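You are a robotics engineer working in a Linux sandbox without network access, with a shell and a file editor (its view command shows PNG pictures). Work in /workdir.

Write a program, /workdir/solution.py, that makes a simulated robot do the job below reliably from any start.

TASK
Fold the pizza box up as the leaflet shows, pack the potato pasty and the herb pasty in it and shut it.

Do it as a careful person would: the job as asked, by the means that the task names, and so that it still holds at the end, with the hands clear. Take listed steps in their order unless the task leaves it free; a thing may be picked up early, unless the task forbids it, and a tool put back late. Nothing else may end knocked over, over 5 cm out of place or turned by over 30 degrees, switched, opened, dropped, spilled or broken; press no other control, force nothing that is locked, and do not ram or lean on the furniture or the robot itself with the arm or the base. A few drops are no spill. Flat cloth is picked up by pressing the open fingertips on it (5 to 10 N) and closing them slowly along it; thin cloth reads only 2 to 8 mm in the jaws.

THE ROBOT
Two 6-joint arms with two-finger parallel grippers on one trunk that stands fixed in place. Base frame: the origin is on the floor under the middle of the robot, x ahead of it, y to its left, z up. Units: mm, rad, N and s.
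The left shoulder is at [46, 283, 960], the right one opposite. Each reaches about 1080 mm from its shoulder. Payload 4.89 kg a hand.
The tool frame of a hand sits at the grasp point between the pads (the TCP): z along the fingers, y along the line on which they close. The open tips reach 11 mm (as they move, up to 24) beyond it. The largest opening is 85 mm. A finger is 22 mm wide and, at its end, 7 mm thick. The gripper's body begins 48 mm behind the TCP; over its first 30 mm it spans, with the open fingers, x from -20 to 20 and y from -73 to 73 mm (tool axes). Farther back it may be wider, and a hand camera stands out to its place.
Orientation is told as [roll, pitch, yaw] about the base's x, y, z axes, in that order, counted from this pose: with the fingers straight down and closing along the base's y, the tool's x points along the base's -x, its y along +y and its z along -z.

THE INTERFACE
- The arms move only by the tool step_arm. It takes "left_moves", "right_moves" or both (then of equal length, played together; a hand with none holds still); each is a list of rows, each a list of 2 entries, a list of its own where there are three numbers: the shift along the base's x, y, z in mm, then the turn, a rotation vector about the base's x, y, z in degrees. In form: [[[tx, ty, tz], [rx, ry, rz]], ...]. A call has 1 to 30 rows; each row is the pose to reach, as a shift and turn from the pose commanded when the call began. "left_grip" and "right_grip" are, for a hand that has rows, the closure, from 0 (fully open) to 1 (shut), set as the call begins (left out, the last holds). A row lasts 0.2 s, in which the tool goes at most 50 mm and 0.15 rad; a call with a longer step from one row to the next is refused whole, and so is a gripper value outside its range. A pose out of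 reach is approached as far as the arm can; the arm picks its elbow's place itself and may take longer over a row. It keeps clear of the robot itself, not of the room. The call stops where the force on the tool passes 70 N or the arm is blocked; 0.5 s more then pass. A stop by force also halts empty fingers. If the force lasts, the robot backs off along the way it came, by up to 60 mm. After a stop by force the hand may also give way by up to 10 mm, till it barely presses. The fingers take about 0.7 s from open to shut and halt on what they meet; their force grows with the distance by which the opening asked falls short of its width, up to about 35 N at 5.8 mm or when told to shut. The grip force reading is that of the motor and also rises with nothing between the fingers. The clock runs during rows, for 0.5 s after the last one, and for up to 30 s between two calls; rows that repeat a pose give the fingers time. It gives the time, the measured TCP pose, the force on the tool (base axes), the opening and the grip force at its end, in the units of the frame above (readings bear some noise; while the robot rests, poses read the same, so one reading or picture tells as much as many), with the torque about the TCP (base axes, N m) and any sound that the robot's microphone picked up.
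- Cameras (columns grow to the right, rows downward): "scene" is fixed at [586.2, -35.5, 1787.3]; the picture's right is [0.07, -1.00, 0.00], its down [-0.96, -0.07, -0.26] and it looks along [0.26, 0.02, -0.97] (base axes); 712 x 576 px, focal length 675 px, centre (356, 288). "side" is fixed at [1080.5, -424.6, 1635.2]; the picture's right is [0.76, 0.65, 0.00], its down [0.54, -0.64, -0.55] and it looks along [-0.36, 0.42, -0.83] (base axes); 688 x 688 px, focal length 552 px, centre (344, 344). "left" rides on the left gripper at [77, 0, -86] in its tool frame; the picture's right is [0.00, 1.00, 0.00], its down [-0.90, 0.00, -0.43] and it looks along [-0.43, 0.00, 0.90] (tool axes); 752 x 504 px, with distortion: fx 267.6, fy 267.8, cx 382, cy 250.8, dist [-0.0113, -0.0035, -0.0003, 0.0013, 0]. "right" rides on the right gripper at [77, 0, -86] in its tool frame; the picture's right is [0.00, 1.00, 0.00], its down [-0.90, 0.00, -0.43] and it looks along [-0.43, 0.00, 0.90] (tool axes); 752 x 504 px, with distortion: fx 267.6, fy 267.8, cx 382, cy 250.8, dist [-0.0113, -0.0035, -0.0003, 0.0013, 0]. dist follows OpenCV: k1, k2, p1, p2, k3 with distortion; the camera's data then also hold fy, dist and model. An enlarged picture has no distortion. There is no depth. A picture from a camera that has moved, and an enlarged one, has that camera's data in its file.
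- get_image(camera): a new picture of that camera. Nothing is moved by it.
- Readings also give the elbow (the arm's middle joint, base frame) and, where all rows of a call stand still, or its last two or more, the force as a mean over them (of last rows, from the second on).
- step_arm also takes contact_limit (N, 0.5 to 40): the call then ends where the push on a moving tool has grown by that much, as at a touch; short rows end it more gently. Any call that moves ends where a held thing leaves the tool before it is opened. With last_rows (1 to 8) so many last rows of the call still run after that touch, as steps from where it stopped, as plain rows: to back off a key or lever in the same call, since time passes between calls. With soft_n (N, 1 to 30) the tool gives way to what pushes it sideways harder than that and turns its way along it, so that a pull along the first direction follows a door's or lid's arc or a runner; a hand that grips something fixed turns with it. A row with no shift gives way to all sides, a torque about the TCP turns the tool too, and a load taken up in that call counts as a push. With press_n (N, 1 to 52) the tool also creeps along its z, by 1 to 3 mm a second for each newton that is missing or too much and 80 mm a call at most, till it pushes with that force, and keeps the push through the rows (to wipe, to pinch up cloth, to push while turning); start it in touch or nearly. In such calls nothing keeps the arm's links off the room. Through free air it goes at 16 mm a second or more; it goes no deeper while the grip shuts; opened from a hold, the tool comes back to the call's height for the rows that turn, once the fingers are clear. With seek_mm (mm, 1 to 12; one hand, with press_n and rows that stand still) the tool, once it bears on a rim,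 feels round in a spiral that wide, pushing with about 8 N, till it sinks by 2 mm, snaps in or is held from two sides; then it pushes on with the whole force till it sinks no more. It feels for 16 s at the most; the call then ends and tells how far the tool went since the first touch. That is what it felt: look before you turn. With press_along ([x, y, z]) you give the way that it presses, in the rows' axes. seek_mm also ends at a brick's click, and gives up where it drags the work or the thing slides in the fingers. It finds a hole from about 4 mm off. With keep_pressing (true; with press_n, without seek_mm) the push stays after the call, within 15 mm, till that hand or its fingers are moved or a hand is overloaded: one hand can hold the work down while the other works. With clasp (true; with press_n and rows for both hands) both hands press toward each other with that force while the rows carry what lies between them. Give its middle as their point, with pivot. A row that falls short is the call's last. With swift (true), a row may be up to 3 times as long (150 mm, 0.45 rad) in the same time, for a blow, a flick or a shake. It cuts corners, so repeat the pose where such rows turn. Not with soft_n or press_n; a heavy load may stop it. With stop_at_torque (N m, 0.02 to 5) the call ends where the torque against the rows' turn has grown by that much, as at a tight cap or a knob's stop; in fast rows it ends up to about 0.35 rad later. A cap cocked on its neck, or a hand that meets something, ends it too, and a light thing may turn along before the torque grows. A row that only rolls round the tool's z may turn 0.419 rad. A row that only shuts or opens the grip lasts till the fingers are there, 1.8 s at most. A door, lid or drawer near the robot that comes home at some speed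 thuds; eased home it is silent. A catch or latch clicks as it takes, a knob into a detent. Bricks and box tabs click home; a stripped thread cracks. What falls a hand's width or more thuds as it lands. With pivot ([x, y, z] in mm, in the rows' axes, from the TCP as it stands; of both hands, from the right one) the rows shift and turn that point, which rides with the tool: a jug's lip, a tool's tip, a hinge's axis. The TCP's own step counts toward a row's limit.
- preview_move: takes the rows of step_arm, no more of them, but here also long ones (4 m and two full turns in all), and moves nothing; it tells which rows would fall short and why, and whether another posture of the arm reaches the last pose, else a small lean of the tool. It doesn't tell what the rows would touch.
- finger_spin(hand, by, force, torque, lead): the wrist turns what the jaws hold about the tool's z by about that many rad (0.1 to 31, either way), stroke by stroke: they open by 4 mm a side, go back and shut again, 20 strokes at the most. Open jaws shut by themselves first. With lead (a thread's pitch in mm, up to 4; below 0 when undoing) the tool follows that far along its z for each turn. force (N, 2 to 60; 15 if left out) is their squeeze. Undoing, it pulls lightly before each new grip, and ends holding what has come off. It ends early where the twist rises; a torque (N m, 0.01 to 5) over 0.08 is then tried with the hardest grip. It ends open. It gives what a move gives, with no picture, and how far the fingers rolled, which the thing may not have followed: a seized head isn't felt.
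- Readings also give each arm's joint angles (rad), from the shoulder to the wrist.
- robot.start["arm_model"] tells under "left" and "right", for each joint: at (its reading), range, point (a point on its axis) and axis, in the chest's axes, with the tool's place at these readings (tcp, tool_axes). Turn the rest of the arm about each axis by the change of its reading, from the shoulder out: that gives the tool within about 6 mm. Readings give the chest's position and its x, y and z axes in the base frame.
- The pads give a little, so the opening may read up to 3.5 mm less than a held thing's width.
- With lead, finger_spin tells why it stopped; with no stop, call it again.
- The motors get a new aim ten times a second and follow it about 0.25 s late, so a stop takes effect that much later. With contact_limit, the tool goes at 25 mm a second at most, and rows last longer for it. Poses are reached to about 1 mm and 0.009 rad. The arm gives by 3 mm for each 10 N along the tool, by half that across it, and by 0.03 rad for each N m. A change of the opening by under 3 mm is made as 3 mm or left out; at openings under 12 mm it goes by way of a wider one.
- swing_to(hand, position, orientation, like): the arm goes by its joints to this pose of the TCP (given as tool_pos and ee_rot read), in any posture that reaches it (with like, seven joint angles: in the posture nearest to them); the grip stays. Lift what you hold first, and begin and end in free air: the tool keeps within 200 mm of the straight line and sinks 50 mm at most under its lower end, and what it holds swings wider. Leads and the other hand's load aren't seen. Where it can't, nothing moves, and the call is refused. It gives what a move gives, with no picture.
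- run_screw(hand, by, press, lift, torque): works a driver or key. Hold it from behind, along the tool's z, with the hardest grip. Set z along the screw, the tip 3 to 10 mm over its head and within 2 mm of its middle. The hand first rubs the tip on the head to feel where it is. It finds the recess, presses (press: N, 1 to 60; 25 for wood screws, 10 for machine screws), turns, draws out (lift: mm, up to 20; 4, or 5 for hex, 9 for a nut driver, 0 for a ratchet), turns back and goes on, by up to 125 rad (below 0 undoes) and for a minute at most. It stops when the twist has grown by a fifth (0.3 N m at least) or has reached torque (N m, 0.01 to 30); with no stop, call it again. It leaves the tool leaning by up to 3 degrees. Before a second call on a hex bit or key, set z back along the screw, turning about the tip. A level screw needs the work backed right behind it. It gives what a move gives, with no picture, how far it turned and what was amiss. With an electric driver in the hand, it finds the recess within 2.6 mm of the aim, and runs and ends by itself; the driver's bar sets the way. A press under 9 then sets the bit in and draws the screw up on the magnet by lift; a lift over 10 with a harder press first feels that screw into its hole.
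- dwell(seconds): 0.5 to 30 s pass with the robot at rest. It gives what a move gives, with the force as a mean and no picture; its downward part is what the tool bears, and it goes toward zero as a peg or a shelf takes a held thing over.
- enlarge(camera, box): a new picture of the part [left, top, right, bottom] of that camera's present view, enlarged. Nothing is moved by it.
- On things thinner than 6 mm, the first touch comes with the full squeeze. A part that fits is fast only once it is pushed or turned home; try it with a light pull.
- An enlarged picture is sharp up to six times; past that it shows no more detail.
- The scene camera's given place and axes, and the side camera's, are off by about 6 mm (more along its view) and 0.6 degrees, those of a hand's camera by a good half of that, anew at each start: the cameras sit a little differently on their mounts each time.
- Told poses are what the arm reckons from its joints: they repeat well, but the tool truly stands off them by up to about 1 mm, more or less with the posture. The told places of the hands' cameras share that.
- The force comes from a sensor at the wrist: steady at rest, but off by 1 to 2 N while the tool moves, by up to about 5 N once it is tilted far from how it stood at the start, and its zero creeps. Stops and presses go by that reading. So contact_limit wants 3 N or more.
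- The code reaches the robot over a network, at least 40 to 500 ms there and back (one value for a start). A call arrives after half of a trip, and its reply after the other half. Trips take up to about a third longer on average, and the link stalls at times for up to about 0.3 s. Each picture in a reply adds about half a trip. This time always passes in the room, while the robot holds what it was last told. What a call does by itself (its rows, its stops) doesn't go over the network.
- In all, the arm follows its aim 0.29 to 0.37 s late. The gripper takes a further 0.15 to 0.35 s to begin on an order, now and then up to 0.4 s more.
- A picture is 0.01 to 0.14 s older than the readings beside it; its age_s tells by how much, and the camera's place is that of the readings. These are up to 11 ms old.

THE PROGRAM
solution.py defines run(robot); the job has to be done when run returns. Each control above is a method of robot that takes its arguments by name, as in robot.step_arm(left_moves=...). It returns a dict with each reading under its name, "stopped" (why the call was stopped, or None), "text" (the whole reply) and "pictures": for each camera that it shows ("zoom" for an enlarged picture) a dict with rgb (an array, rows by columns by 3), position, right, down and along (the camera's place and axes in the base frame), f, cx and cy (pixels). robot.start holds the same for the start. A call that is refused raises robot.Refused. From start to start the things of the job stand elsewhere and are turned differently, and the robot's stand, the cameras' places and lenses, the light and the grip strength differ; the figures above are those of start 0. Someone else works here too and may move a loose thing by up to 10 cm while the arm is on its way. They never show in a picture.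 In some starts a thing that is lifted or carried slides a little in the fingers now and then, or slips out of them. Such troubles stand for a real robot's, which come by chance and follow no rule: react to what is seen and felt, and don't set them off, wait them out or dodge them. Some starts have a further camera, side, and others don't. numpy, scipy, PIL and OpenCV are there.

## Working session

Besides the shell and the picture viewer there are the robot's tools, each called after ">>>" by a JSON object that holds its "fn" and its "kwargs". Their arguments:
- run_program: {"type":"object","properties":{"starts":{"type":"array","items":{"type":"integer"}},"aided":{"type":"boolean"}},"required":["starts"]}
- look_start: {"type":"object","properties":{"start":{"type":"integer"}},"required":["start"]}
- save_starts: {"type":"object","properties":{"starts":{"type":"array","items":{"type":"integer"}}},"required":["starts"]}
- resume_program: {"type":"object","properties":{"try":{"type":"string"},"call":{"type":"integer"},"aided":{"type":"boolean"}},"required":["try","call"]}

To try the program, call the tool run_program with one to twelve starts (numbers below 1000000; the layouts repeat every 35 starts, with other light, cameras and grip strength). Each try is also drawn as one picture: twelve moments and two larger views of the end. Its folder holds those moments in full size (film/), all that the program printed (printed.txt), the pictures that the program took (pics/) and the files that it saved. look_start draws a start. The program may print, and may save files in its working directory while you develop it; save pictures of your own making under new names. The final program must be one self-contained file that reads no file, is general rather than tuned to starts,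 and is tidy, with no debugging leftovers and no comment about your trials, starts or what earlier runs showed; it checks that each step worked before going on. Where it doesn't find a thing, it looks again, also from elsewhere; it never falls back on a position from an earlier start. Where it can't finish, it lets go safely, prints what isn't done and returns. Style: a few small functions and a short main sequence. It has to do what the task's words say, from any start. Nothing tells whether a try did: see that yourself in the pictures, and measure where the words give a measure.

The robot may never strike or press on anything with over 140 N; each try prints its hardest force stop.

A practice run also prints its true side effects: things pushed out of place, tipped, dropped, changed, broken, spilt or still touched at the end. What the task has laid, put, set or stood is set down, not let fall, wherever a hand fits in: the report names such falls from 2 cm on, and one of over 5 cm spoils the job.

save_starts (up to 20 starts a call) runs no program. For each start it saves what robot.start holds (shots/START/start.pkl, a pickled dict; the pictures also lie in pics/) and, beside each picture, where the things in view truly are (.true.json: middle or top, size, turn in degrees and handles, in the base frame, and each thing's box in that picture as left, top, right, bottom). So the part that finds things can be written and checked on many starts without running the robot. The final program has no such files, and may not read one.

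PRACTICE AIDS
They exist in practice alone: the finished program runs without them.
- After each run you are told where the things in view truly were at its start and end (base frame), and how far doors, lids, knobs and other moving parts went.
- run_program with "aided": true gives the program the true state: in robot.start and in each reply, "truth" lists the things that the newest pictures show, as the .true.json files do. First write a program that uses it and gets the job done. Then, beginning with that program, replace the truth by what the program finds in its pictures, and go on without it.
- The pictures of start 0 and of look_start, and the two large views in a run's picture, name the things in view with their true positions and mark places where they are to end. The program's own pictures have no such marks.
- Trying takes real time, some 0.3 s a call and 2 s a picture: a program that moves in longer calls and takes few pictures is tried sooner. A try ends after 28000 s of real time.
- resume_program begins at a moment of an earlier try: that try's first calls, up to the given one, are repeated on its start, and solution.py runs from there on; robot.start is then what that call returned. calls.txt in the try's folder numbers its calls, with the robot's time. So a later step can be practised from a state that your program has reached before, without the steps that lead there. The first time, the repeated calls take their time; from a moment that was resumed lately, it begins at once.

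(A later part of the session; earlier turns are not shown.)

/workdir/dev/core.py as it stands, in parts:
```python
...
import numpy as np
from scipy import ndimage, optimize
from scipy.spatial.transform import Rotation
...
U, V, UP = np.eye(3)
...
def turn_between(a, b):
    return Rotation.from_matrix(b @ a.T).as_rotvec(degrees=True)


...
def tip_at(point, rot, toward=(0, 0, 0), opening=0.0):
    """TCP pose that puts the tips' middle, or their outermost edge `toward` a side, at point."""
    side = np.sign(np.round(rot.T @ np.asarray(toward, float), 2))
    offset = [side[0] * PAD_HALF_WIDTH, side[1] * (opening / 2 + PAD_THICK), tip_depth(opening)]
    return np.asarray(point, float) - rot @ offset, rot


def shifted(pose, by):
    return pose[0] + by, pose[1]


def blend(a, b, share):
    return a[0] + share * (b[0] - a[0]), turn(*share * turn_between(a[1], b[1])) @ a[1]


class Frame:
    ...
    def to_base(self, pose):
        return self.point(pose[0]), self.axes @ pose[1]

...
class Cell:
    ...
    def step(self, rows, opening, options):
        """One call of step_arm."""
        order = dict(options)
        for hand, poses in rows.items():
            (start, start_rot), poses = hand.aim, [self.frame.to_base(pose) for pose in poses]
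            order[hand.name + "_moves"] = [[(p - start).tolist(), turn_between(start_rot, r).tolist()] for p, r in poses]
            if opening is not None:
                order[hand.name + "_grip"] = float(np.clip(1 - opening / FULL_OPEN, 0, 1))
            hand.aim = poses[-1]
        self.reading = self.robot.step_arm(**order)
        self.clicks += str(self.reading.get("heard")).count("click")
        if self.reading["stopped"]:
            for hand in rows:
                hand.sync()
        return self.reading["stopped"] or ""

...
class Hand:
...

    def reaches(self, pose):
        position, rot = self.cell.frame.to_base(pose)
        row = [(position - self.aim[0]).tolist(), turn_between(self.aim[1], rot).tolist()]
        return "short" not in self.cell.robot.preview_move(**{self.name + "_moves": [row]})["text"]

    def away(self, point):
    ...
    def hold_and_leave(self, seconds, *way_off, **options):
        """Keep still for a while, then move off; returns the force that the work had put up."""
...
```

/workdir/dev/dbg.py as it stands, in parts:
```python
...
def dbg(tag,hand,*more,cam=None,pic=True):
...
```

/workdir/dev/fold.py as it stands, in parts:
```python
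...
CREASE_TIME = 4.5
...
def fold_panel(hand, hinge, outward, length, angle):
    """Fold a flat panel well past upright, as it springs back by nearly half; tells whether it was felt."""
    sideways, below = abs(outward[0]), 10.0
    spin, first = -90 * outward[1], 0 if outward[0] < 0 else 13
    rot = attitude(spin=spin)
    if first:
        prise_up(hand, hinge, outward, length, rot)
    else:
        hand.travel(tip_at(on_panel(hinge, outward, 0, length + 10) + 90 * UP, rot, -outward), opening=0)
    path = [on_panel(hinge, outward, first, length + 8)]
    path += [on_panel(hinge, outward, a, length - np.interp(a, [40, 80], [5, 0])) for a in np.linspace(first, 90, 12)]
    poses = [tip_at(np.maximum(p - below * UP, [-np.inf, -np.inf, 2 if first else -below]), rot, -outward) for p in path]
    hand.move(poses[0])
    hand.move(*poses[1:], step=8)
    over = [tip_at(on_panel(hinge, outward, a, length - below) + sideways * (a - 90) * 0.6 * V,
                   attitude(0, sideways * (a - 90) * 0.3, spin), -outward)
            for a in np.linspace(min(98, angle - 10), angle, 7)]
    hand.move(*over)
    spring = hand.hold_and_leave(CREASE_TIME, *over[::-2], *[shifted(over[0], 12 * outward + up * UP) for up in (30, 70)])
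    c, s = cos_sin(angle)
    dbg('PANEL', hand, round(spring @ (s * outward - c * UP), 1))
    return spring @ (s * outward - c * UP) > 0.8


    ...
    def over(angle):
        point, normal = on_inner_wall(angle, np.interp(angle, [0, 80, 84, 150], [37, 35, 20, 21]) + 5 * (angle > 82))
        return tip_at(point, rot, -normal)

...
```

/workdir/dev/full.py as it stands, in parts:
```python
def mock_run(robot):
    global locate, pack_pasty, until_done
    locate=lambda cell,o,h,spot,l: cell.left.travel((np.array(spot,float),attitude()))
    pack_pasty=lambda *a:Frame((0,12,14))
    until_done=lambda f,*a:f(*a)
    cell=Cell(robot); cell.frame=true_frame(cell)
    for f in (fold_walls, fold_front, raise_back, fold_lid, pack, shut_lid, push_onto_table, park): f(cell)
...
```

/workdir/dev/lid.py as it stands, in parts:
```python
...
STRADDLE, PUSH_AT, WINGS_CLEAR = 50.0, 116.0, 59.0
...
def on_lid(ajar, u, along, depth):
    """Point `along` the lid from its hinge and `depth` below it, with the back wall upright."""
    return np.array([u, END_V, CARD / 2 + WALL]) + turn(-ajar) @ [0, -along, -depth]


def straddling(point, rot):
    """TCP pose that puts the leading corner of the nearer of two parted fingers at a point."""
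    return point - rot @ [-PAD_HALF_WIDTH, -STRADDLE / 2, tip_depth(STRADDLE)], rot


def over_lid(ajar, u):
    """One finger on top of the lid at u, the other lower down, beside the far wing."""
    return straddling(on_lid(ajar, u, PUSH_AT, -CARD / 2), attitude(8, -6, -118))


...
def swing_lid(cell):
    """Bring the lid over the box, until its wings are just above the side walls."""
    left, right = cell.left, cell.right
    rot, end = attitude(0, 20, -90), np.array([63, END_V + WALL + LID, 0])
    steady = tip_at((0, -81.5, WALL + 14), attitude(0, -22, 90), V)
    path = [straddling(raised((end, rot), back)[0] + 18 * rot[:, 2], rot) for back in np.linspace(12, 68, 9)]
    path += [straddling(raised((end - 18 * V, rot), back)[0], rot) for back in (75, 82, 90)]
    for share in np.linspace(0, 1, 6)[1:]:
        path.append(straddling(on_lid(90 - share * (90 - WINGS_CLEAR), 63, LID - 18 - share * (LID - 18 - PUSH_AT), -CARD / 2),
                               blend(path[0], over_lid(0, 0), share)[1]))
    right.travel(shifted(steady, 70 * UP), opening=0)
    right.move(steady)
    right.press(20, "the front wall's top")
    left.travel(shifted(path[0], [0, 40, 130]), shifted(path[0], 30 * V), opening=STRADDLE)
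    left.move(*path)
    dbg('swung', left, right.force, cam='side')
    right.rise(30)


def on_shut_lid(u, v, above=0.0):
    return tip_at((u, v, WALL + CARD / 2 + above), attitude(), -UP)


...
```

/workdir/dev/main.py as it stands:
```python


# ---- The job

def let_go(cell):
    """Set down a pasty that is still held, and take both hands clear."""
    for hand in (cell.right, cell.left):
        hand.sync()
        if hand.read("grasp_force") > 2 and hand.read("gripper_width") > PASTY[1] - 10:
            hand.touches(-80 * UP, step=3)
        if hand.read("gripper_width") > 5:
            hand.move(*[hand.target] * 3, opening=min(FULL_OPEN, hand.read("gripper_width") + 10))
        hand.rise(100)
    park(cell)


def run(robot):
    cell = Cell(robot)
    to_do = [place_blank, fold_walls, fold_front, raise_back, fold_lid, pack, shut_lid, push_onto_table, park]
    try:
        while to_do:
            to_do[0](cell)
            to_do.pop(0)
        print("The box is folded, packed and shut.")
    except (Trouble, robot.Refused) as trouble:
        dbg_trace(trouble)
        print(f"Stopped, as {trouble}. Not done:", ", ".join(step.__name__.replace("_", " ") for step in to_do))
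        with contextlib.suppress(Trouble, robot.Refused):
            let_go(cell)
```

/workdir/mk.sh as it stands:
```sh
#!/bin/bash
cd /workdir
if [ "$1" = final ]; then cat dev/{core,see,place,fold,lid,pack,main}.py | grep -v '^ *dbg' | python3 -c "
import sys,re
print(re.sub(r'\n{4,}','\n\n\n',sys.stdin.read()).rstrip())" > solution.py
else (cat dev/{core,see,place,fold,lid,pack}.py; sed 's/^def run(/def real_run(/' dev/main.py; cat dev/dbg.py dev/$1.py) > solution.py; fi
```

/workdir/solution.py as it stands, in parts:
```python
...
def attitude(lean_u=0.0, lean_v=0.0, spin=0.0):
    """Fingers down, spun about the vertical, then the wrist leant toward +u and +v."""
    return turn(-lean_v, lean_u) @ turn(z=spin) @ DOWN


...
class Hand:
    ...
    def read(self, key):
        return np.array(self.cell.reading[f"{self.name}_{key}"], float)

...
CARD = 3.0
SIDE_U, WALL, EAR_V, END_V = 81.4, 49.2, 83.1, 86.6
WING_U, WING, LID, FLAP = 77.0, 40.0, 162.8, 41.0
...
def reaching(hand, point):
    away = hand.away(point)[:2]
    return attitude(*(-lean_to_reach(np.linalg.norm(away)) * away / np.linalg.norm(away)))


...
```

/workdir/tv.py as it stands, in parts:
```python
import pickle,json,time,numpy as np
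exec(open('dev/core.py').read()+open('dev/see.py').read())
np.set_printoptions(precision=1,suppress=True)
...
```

```bash
cd /workdir && cat > dev/lint.py <<'EOF'
import ast,collections,sys
src=open('/workdir/solution.py').read(); t=ast.parse(src)
loads=collections.Counter(n.id for n in ast.walk(t) if isinstance(n,ast.Name) and isinstance(n.ctx,ast.Load))
loads.update(n.attr for n in ast.walk(t) if isinstance(n,ast.Attribute))
for n in ast.walk(t):
    if isinstance(n,(ast.Import,ast.ImportFrom)):
        for a in n.names:
            if not loads[(a.asname or a.name)]: print('import',a.name)
    if isinstance(n,(ast.FunctionDef,ast.ClassDef)) and not loads[n.name] and n.name not in('run','__init__'): print('def',n.name)
    if isinstance(n,ast.FunctionDef):
        used={m.id for m in ast.walk(n) if isinstance(m,ast.Name) and isinstance(m.ctx,ast.Load)}
        for m in ast.walk(n):
            if isinstance(m,ast.Name) and isinstance(m.ctx,ast.Store) and m.id not in used and m.id!='_': print('local',n.name,m.id)
            if isinstance(m,ast.arg) and m.arg not in used and m.arg!='self': print('arg',n.name,m.arg)
        if n.end_lineno-n.lineno>28: print('long',n.name,n.end_lineno-n.lineno)
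for n in t.body:
    if isinstance(n,ast.Assign):
        for m in ast.walk(n):
            if isinstance(m,ast.Name) and isinstance(m.ctx,ast.Store) and not loads[m.id]: print('const',m.id)
for i,l in enumerate(src.split('\n'),1):
    if len(l)>120: print('wide',i,l.strip()[:60])
EOF
python3 dev/lint.py
```

```text
import optimize
wide 132 order[hand.name + "_moves"] = [[(p - start).tolist(), turn_b
wide 584 poses = [tip_at(np.maximum(p - below * UP, [-np.inf, -np.inf
wide 591 spring = hand.hold_and_leave(CREASE_TIME, *over[::-2], *[shi
wide 836 path.append(straddling(on_lid(90 - share * (90 - WINGS_CLEAR
```

```bash
cd /workdir && python3 - <<'EOF'
def edit(p, *pairs):
    s=open(p).read()
    for a,b in pairs:
        assert s.count(a)==1,(p,a,s.count(a))
        s=s.replace(a,b)
    open(p,'w').write(s)
edit('dev/core.py',('ndimage, optimize','ndimage'),
('''            (start, start_rot), poses = hand.aim, [self.frame.to_base(pose) for pose in poses]
            order[hand.name + "_moves"] = [[(p - start).tolist(), turn_between(start_rot, r).tolist()] for p, r in poses]
''','''            order[hand.name + "_moves"] = [hand.row_to(pose) for pose in poses]
'''),
('''            hand.aim = poses[-1]
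''','''            hand.aim = self.frame.to_base(poses[-1])
'''),
('''    def reaches(self, pose):
        position, rot = self.cell.frame.to_base(pose)
        row = [(position - self.aim[0]).tolist(), turn_between(self.aim[1], rot).tolist()]
        return "short" not in self.cell.robot.preview_move(**{self.name + "_moves": [row]})["text"]
''','''    def row_to(self, pose):
        position, rot = self.cell.frame.to_base(pose)
        return [(position - self.aim[0]).tolist(), turn_between(self.aim[1], rot).tolist()]

    def reaches(self, pose):
        return "short" not in self.cell.robot.preview_move(**{self.name + "_moves": [self.row_to(pose)]})["text"]
'''))
edit('dev/fold.py',
('''    poses = [tip_at(np.maximum(p - below * UP, [-np.inf, -np.inf, 2 if first else -below]), rot, -outward) for p in path]
''','''    poses = [tip_at((u, v, max(z - below, 2 if first else -below)), rot, -outward) for u, v, z in path]
'''),
('''    spring = hand.hold_and_leave(CREASE_TIME, *over[::-2], *[shifted(over[0], 12 * outward + up * UP) for up in (30, 70)])
''','''    clear = [shifted(over[0], 12 * outward + height * UP) for height in (30, 70)]
    spring = hand.hold_and_leave(CREASE_TIME, *over[::-2], *clear)
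'''))
edit('dev/lid.py',
('''        path.append(straddling(on_lid(90 - share * (90 - WINGS_CLEAR), 63, LID - 18 - share * (LID - 18 - PUSH_AT), -CARD / 2),
                               blend(path[0], over_lid(0, 0), share)[1]))
''','''        ajar, along = (1 - share) * np.array([90, LID - 18]) + share * np.array([WINGS_CLEAR, PUSH_AT])
        path.append(straddling(on_lid(ajar, 63, along, -CARD / 2), blend(path[0], over_lid(0, 0), share)[1]))
'''))
EOF
./mk.sh full && D=2 timeout 550 python3 dev/mock.py 620 170 730 170 > /tmp/mock.txt; grep -c . /tmp/mock.txt; grep ERR /tmp/mock.txt; tail -12 /tmp/mock.txt; ./mk.sh final; python3 dev/lint.py; python3 -m py_compile solution.py
```

```text
0Traceback (most recent call last):
  File "/workdir/dev/mock.py", line 76, in <module>
    r=Robot(); S.true_frame=lambda c:S.Frame([x,y,740],0); S.mock_run(r); logs.append(r.log)
                                                           ~~~~~~~~~~^^^
  File "/workdir/solution.py", line 1252, in mock_run
    for f in (fold_walls, fold_front, raise_back, fold_lid, pack, shut_lid, push_onto_table, park): f(cell)
                                                                                                    ~^^^^^^
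  File "/workdir/solution.py", line 841, in fold_lid
    until_done(fold_panel, left, np.array([0, END_V + WALL + LID, CARD / 2]), V, FLAP, 170)
    ~~~~~~~~~~^^^^^^^^^^^^^^^^^^^^^^^^^^^^^^^^^^^^^^^^^^^^^^^^^^^^^^^^^^^^^^^^^^^^^^^^^^^^^
  File "/workdir/solution.py", line 1250, in <lambda>
    until_done=lambda f,*a:f(*a)
                           ~^^^^
  File "/workdir/solution.py", line 593, in fold_panel
    prise_up(hand, hinge, outward, length, rot)
    ~~~~~~~~^^^^^^^^^^^^^^^^^^^^^^^^^^^^^^^^^^^
  File "/workdir/solution.py", line 584, in prise_up
    raise Trouble("a panel would not come up from the table")
solution.Trouble: a panel would not come up from the table
```

```bash
cd /workdir && ./mk.sh full && for i in 1 2 3; do D=2 timeout 180 python3 dev/mock.py 620 170 730 170 > /tmp/mock.txt 2>/tmp/mock.err && break; tail -1 /tmp/mock.err; done; grep -c . /tmp/mock.txt; grep ERR /tmp/mock.txt; tail -12 /tmp/mock.txt
```

```text
solution.Trouble: the shut box was not felt in its place
solution.Trouble: the shut box was not felt in its place
solution.Trouble: the shut box was not felt in its place
0
```

```bash
cd /workdir && python3 - <<'EOF'
s=open('dev/dbg.py').read()
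s=s.replace("    global locate, pack_pasty, until_done\n","    global locate, pack_pasty, until_done, lid_is_down\n    lid_is_down=lambda h,u,f=lid_is_down:f(h,u) or True\n")
open('dev/dbg.py','w').write(s)
EOF
./mk.sh full && for i in 1 2 3; do D=2 timeout 180 python3 dev/mock.py 620 170 730 170 > /tmp/mock.txt 2>/tmp/mock.err && break; tail -1 /tmp/mock.err; done; grep -c . /tmp/mock.txt; grep ERR /tmp/mock.txt; tail -6 /tmp/mock.txt;  ./mk.sh final; python3 dev/lint.py; python3 -m py_compile solution.py; grep -c dbg solution.py
```

```text
solution.Trouble: a panel would not come up from the table
solution.Trouble: a panel would not come up from the table
solution.Trouble: the shut box was not felt in its place
0
0
```

```bash
cd /workdir && tail -9 dev/dbg.py; tail -12 /tmp/mock.err; sed -n 1,30p dev/fold.py | tail -8; cat dev/full.py
```

```text
    h,w=p['rgb'].shape[:2]; c=int(np.clip(c,half*1.5,w-half*1.5)); r=int(np.clip(r,half,h-half))
    cell.robot.enlarge(camera=cam,box=[c-int(half*1.5),r-half,c+int(half*1.5),r+half])
def dbg_pasties(cell,found):
    s=''
    for f in found:
        c=[TRUTH[n] for n in('potato pasty','herb pasty') if n in TRUTH]
        t=min(c,key=lambda t:np.linalg.norm(f.origin-t['centre'])) if c else None
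        s+=f" {cell.frame.local(f.origin)[:2].astype(int)} {f.yaw:.0f}"+(f" ({t['name'][0]} err {(f.local(t['centre'])).round().astype(int)} {(f.yaw-t['yaw']+90)%180-90:.0f})" if t else '')
    print(f"{cell.reading['t']:.0f}s see",s)
Traceback (most recent call last):
  File "/workdir/dev/mock.py", line 76, in <module>
    r=Robot(); S.true_frame=lambda c:S.Frame([x,y,740],0); S.mock_run(r); logs.append(r.log)
                                                           ~~~~~~~~~~^^^
  File "/workdir/solution.py", line 1252, in mock_run
    for f in (fold_walls, fold_front, raise_back, fold_lid, pack, shut_lid, push_onto_table, park): f(cell)
                                                                                                    ~^^^^^^
  File "/workdir/solution.py", line 940, in push_onto_table
    raise Trouble("the shut box was not felt in its place")
solution.Trouble: the shut box was not felt in its place
        hand.move(at(start + 5 * UP))
        free = hand.force
        hand.feel(-12 * UP, "the table", step=1.5)
        if not hand.touches(-16 * outward, limit=4, step=1.5):
            hand.shift(28 * outward)
            continue
        error = hand.target[0] - at(on_panel(hinge, outward, 0, length))[0] - 2 * UP
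        hand.shift(-squeeze * outward - 2 * UP, step=1.5)
def mock_run(robot):
    global locate, pack_pasty, until_done
    locate=lambda cell,o,h,spot,l: cell.left.travel((np.array(spot,float),attitude()))
    pack_pasty=lambda *a:Frame((0,12,14))
    until_done=lambda f,*a:f(*a)
    cell=Cell(robot); cell.frame=true_frame(cell)
    for f in (fold_walls, fold_front, raise_back, fold_lid, pack, shut_lid, push_onto_table, park): f(cell)
def main(robot):
    real_run(watch(robot))
```

```bash
cd /workdir && python3 - <<'EOF'
s=open('dev/full.py').read()
s=s.replace("    global locate, pack_pasty, until_done\n","    global locate, pack_pasty, until_done, lid_is_down\n    lid_is_down=lambda h,u,f=lid_is_down:f(h,u) or True\n")
open('dev/full.py','w').write(s)
EOF
./mk.sh full && for i in 1 2 3 4; do D=2 timeout 130 python3 dev/mock.py 620 170 730 170 > /tmp/mock.txt 2>/tmp/mock.err && break; tail -1 /tmp/mock.err; done; grep -c . /tmp/mock.txt; grep ERR /tmp/mock.txt; tail -6 /tmp/mock.txt;  ./mk.sh final; python3 dev/lint.py; python3 -m py_compile solution.py; grep -c dbg solution.py
```

```text
50
1253 938 hand.travel(on_shut_lid(SIDE_U + 22, 0, 70))        el0.82 lim1.0 s1.0 gap146 low192 | ERR171 el0.03 lim0.4 s1.0 gap147 low-7 1s
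1253 939 if not lid_is_down(hand, SIDE_U + 22):              el0.80 lim1.0 s1.0 gap163 low145 | ERR224 el0.03 lim0.4 s1.0 gap167 low-39 6s
1253 470 cell.travel({hand: [((hand.aim[0][0], hand.aim[0][  el0.58 lim1.0 s1.0 gap157 low256 | ERR851 el0.03 lim0.0 s0.9 gap323 low-160 3s
1253 934 hand.move(start)                                    el1.64 lim1.2 s1.0 gap169 low82 | el1.39 lim1.1 s1.0 gap171 low82 1s
1253 935 hand.move(shifted(start, 65 * U), shifted(start, 5  el1.51 lim1.2 s1.0 gap190 low82 | el1.21 lim1.0 s1.0 gap190 low82 2s
1253 936 hand.rise()                                         el1.48 lim1.2 s1.0 gap142 low119 | el1.17 lim1.1 s1.0 gap144 low119 1s
1253 938 hand.travel(on_shut_lid(SIDE_U + 22, 0, 70))        el0.82 lim1.0 s1.0 gap146 low192 | ERR171 el0.03 lim0.4 s1.0 gap147 low-7 1s
1253 939 if not lid_is_down(hand, SIDE_U + 22):              el0.80 lim1.0 s1.0 gap163 low145 | ERR224 el0.03 lim0.4 s1.0 gap167 low-39 6s
1253 470 cell.travel({hand: [((hand.aim[0][0], hand.aim[0][  el0.58 lim1.0 s1.0 gap157 low256 | ERR851 el0.03 lim0.0 s0.9 gap323 low-160 3s
0
```

```bash
cd /workdir && python3 - <<'EOF'
s=open('dev/lid.py').read()
s=s.replace('''def on_shut_lid(u, v, above=0.0):
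    return tip_at((u, v, WALL + CARD / 2 + above), attitude(), -UP)
''','''def on_shut_lid(hand, u, v, above=0.0):
    point = np.array([u, v, WALL + CARD / 2 + above])
    return tip_at(point, reaching(hand, point), -UP)
''')
import re
s=re.sub(r'on_shut_lid\((?!hand)','on_shut_lid(hand, ',s)
open('dev/lid.py','w').write(s)
EOF
tail -62 dev/lid.py; ./mk.sh full && for i in 1 2 3 4; do D=2 timeout 130 python3 dev/mock.py 620 170 730 170 740 190 > /tmp/mock.txt 2>/tmp/mock.err && break; tail -1 /tmp/mock.err; done; grep -c . /tmp/mock.txt; grep ERR /tmp/mock.txt; tail -8 /tmp/mock.txt;  ./mk.sh final; python3 dev/lint.py; python3 -m py_compile solution.py; grep -c dbg solution.py
```

```text
    right.rise(30)


def on_shut_lid(hand, u, v, above=0.0):
    point = np.array([u, v, WALL + CARD / 2 + above])
    return tip_at(point, reaching(hand, point), -UP)


def lid_is_down(hand, u):
    """Feel for the lid at u; tells whether it is there, level with the walls."""
    hand.move(*[on_shut_lid(hand, u, 0, 50)] * 4)
    touched = hand.touches(-58 * UP)
    gap = hand.target[0][2] - on_shut_lid(hand, u, 0)[0][2]
    dbg('LID', hand, touched, round(gap, 1), cam='side')
    hand.rise(60)
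    return touched and gap < 5


def press_lid_down(hand):
    """Press the lid down and let it go; tells whether it stays there."""
    hand.travel(shifted(hand.target, 60 * UP), on_shut_lid(hand, 0, -58, 60))
    hand.move(on_shut_lid(hand, 0, -58, 16), step=15)
    hand.move(*[on_shut_lid(hand, 0, -58)] * 3, on_shut_lid(hand, 0, -58, 12), step=3)
    dbg('pressed', hand, cam='side')
    return lid_is_down(hand, 0)


def shut_lid(cell):
    """Push both wings in, guide them between the side walls and press the lid down."""
    left, right = cell.left, cell.right
    swing_lid(cell)
    right.travel(shifted(beside_wing(WINGS_CLEAR, -125), -80 * V), beside_wing(WINGS_CLEAR, -112))
    dbg('beside', right, left.force, cam='side')
    cell.move({left: [over_lid(WINGS_CLEAR, 58), over_lid(WINGS_CLEAR, 29)],
               right: [beside_wing(WINGS_CLEAR, -100), beside_wing(WINGS_CLEAR, -73.5)]}, step=6)
    dbg('wings in', left, left.force, right.force, cam='side')
    arc = np.linspace(WINGS_CLEAR, 33, 11)[1:]
    cell.move({left: [over_lid(a, 29) for a in arc], right: [beside_wing(a, -73.5) for a in arc]})
    dbg('lowered', left, left.force, right.force, cam='side')
    cell.move({left: [over_lid(33, 55)], right: [beside_wing(33, -98)]}, step=8)
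    dbg('wings free', left, left.force, right.force, cam='side')
    left.move(*[over_lid(a, 55) for a in np.linspace(33, 2, 11)[1:]])
    dbg('down', left, cam='side')
    left.rise(60)
    left.travel(tip_at((50, 250, 200), attitude(0, 0, -90)))
    until_done(press_lid_down, right)


def push_onto_table(cell):
    """Slide the box in from the table's edge."""
    hand = cell.right
    start = tip_at((-SIDE_U - 12, 12, 14), attitude(-12), U)
    hand.travel(shifted(start, [-10, 0, 100]))
    hand.move(start)
    hand.move(shifted(start, 65 * U), shifted(start, 55 * U), step=10)
    hand.rise()
    dbg('pushed', hand, cam='side')
    hand.travel(on_shut_lid(hand, SIDE_U + 22, 0, 70))
    if not lid_is_down(hand, SIDE_U + 22):
        raise Trouble("the shut box was not felt in its place")


50
1254 927 until_done(press_lid_down, right)                   el1.20 lim1.2 s1.0 gap152 low123 | el0.79 lim0.9 s1.0 gap155 low123 | el0.78 lim0.9 s1.0 gap164 low123 13s
1254 934 hand.travel(shifted(start, [-10, 0, 100]))          el1.44 lim1.3 s1.0 gap146 low182 | el1.13 lim1.1 s1.0 gap149 low182 | el1.07 lim1.1 s1.0 gap151 low182 1s
1254 935 hand.move(start)                                    el1.64 lim1.2 s1.0 gap169 low82 | el1.39 lim1.1 s1.0 gap171 low82 | el1.30 lim1.1 s1.0 gap168 low82 1s
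1254 936 hand.move(shifted(start, 65 * U), shifted(start, 5  el1.51 lim1.2 s1.0 gap190 low82 | el1.21 lim1.0 s1.0 gap190 low82 | el1.11 lim1.0 s1.0 gap190 low82 2s
1254 937 hand.rise()                                         el1.48 lim1.2 s1.0 gap142 low119 | el1.17 lim1.1 s1.0 gap144 low119 | el1.08 lim1.0 s1.0 gap140 low119 1s
1254 939 hand.travel(on_shut_lid(hand, SIDE_U + 22, 0, 70))  el0.80 lim1.0 s1.0 gap145 low193 | el0.76 lim0.9 s1.0 gap164 low192 | el0.74 lim0.9 s1.0 gap164 low188 1s
1254 940 if not lid_is_down(hand, SIDE_U + 22):              el0.79 lim1.0 s1.0 gap162 low145 | el0.75 lim0.9 s1.0 gap181 low144 | el0.73 lim0.8 s1.0 gap186 low140 6s
1254 470 cell.travel({hand: [((hand.aim[0][0], hand.aim[0][  el0.56 lim1.0 s1.0 gap154 low257 | el0.56 lim0.9 s1.0 gap164 low254 | el0.56 lim0.9 s1.0 gap167 low250 3s
0
```

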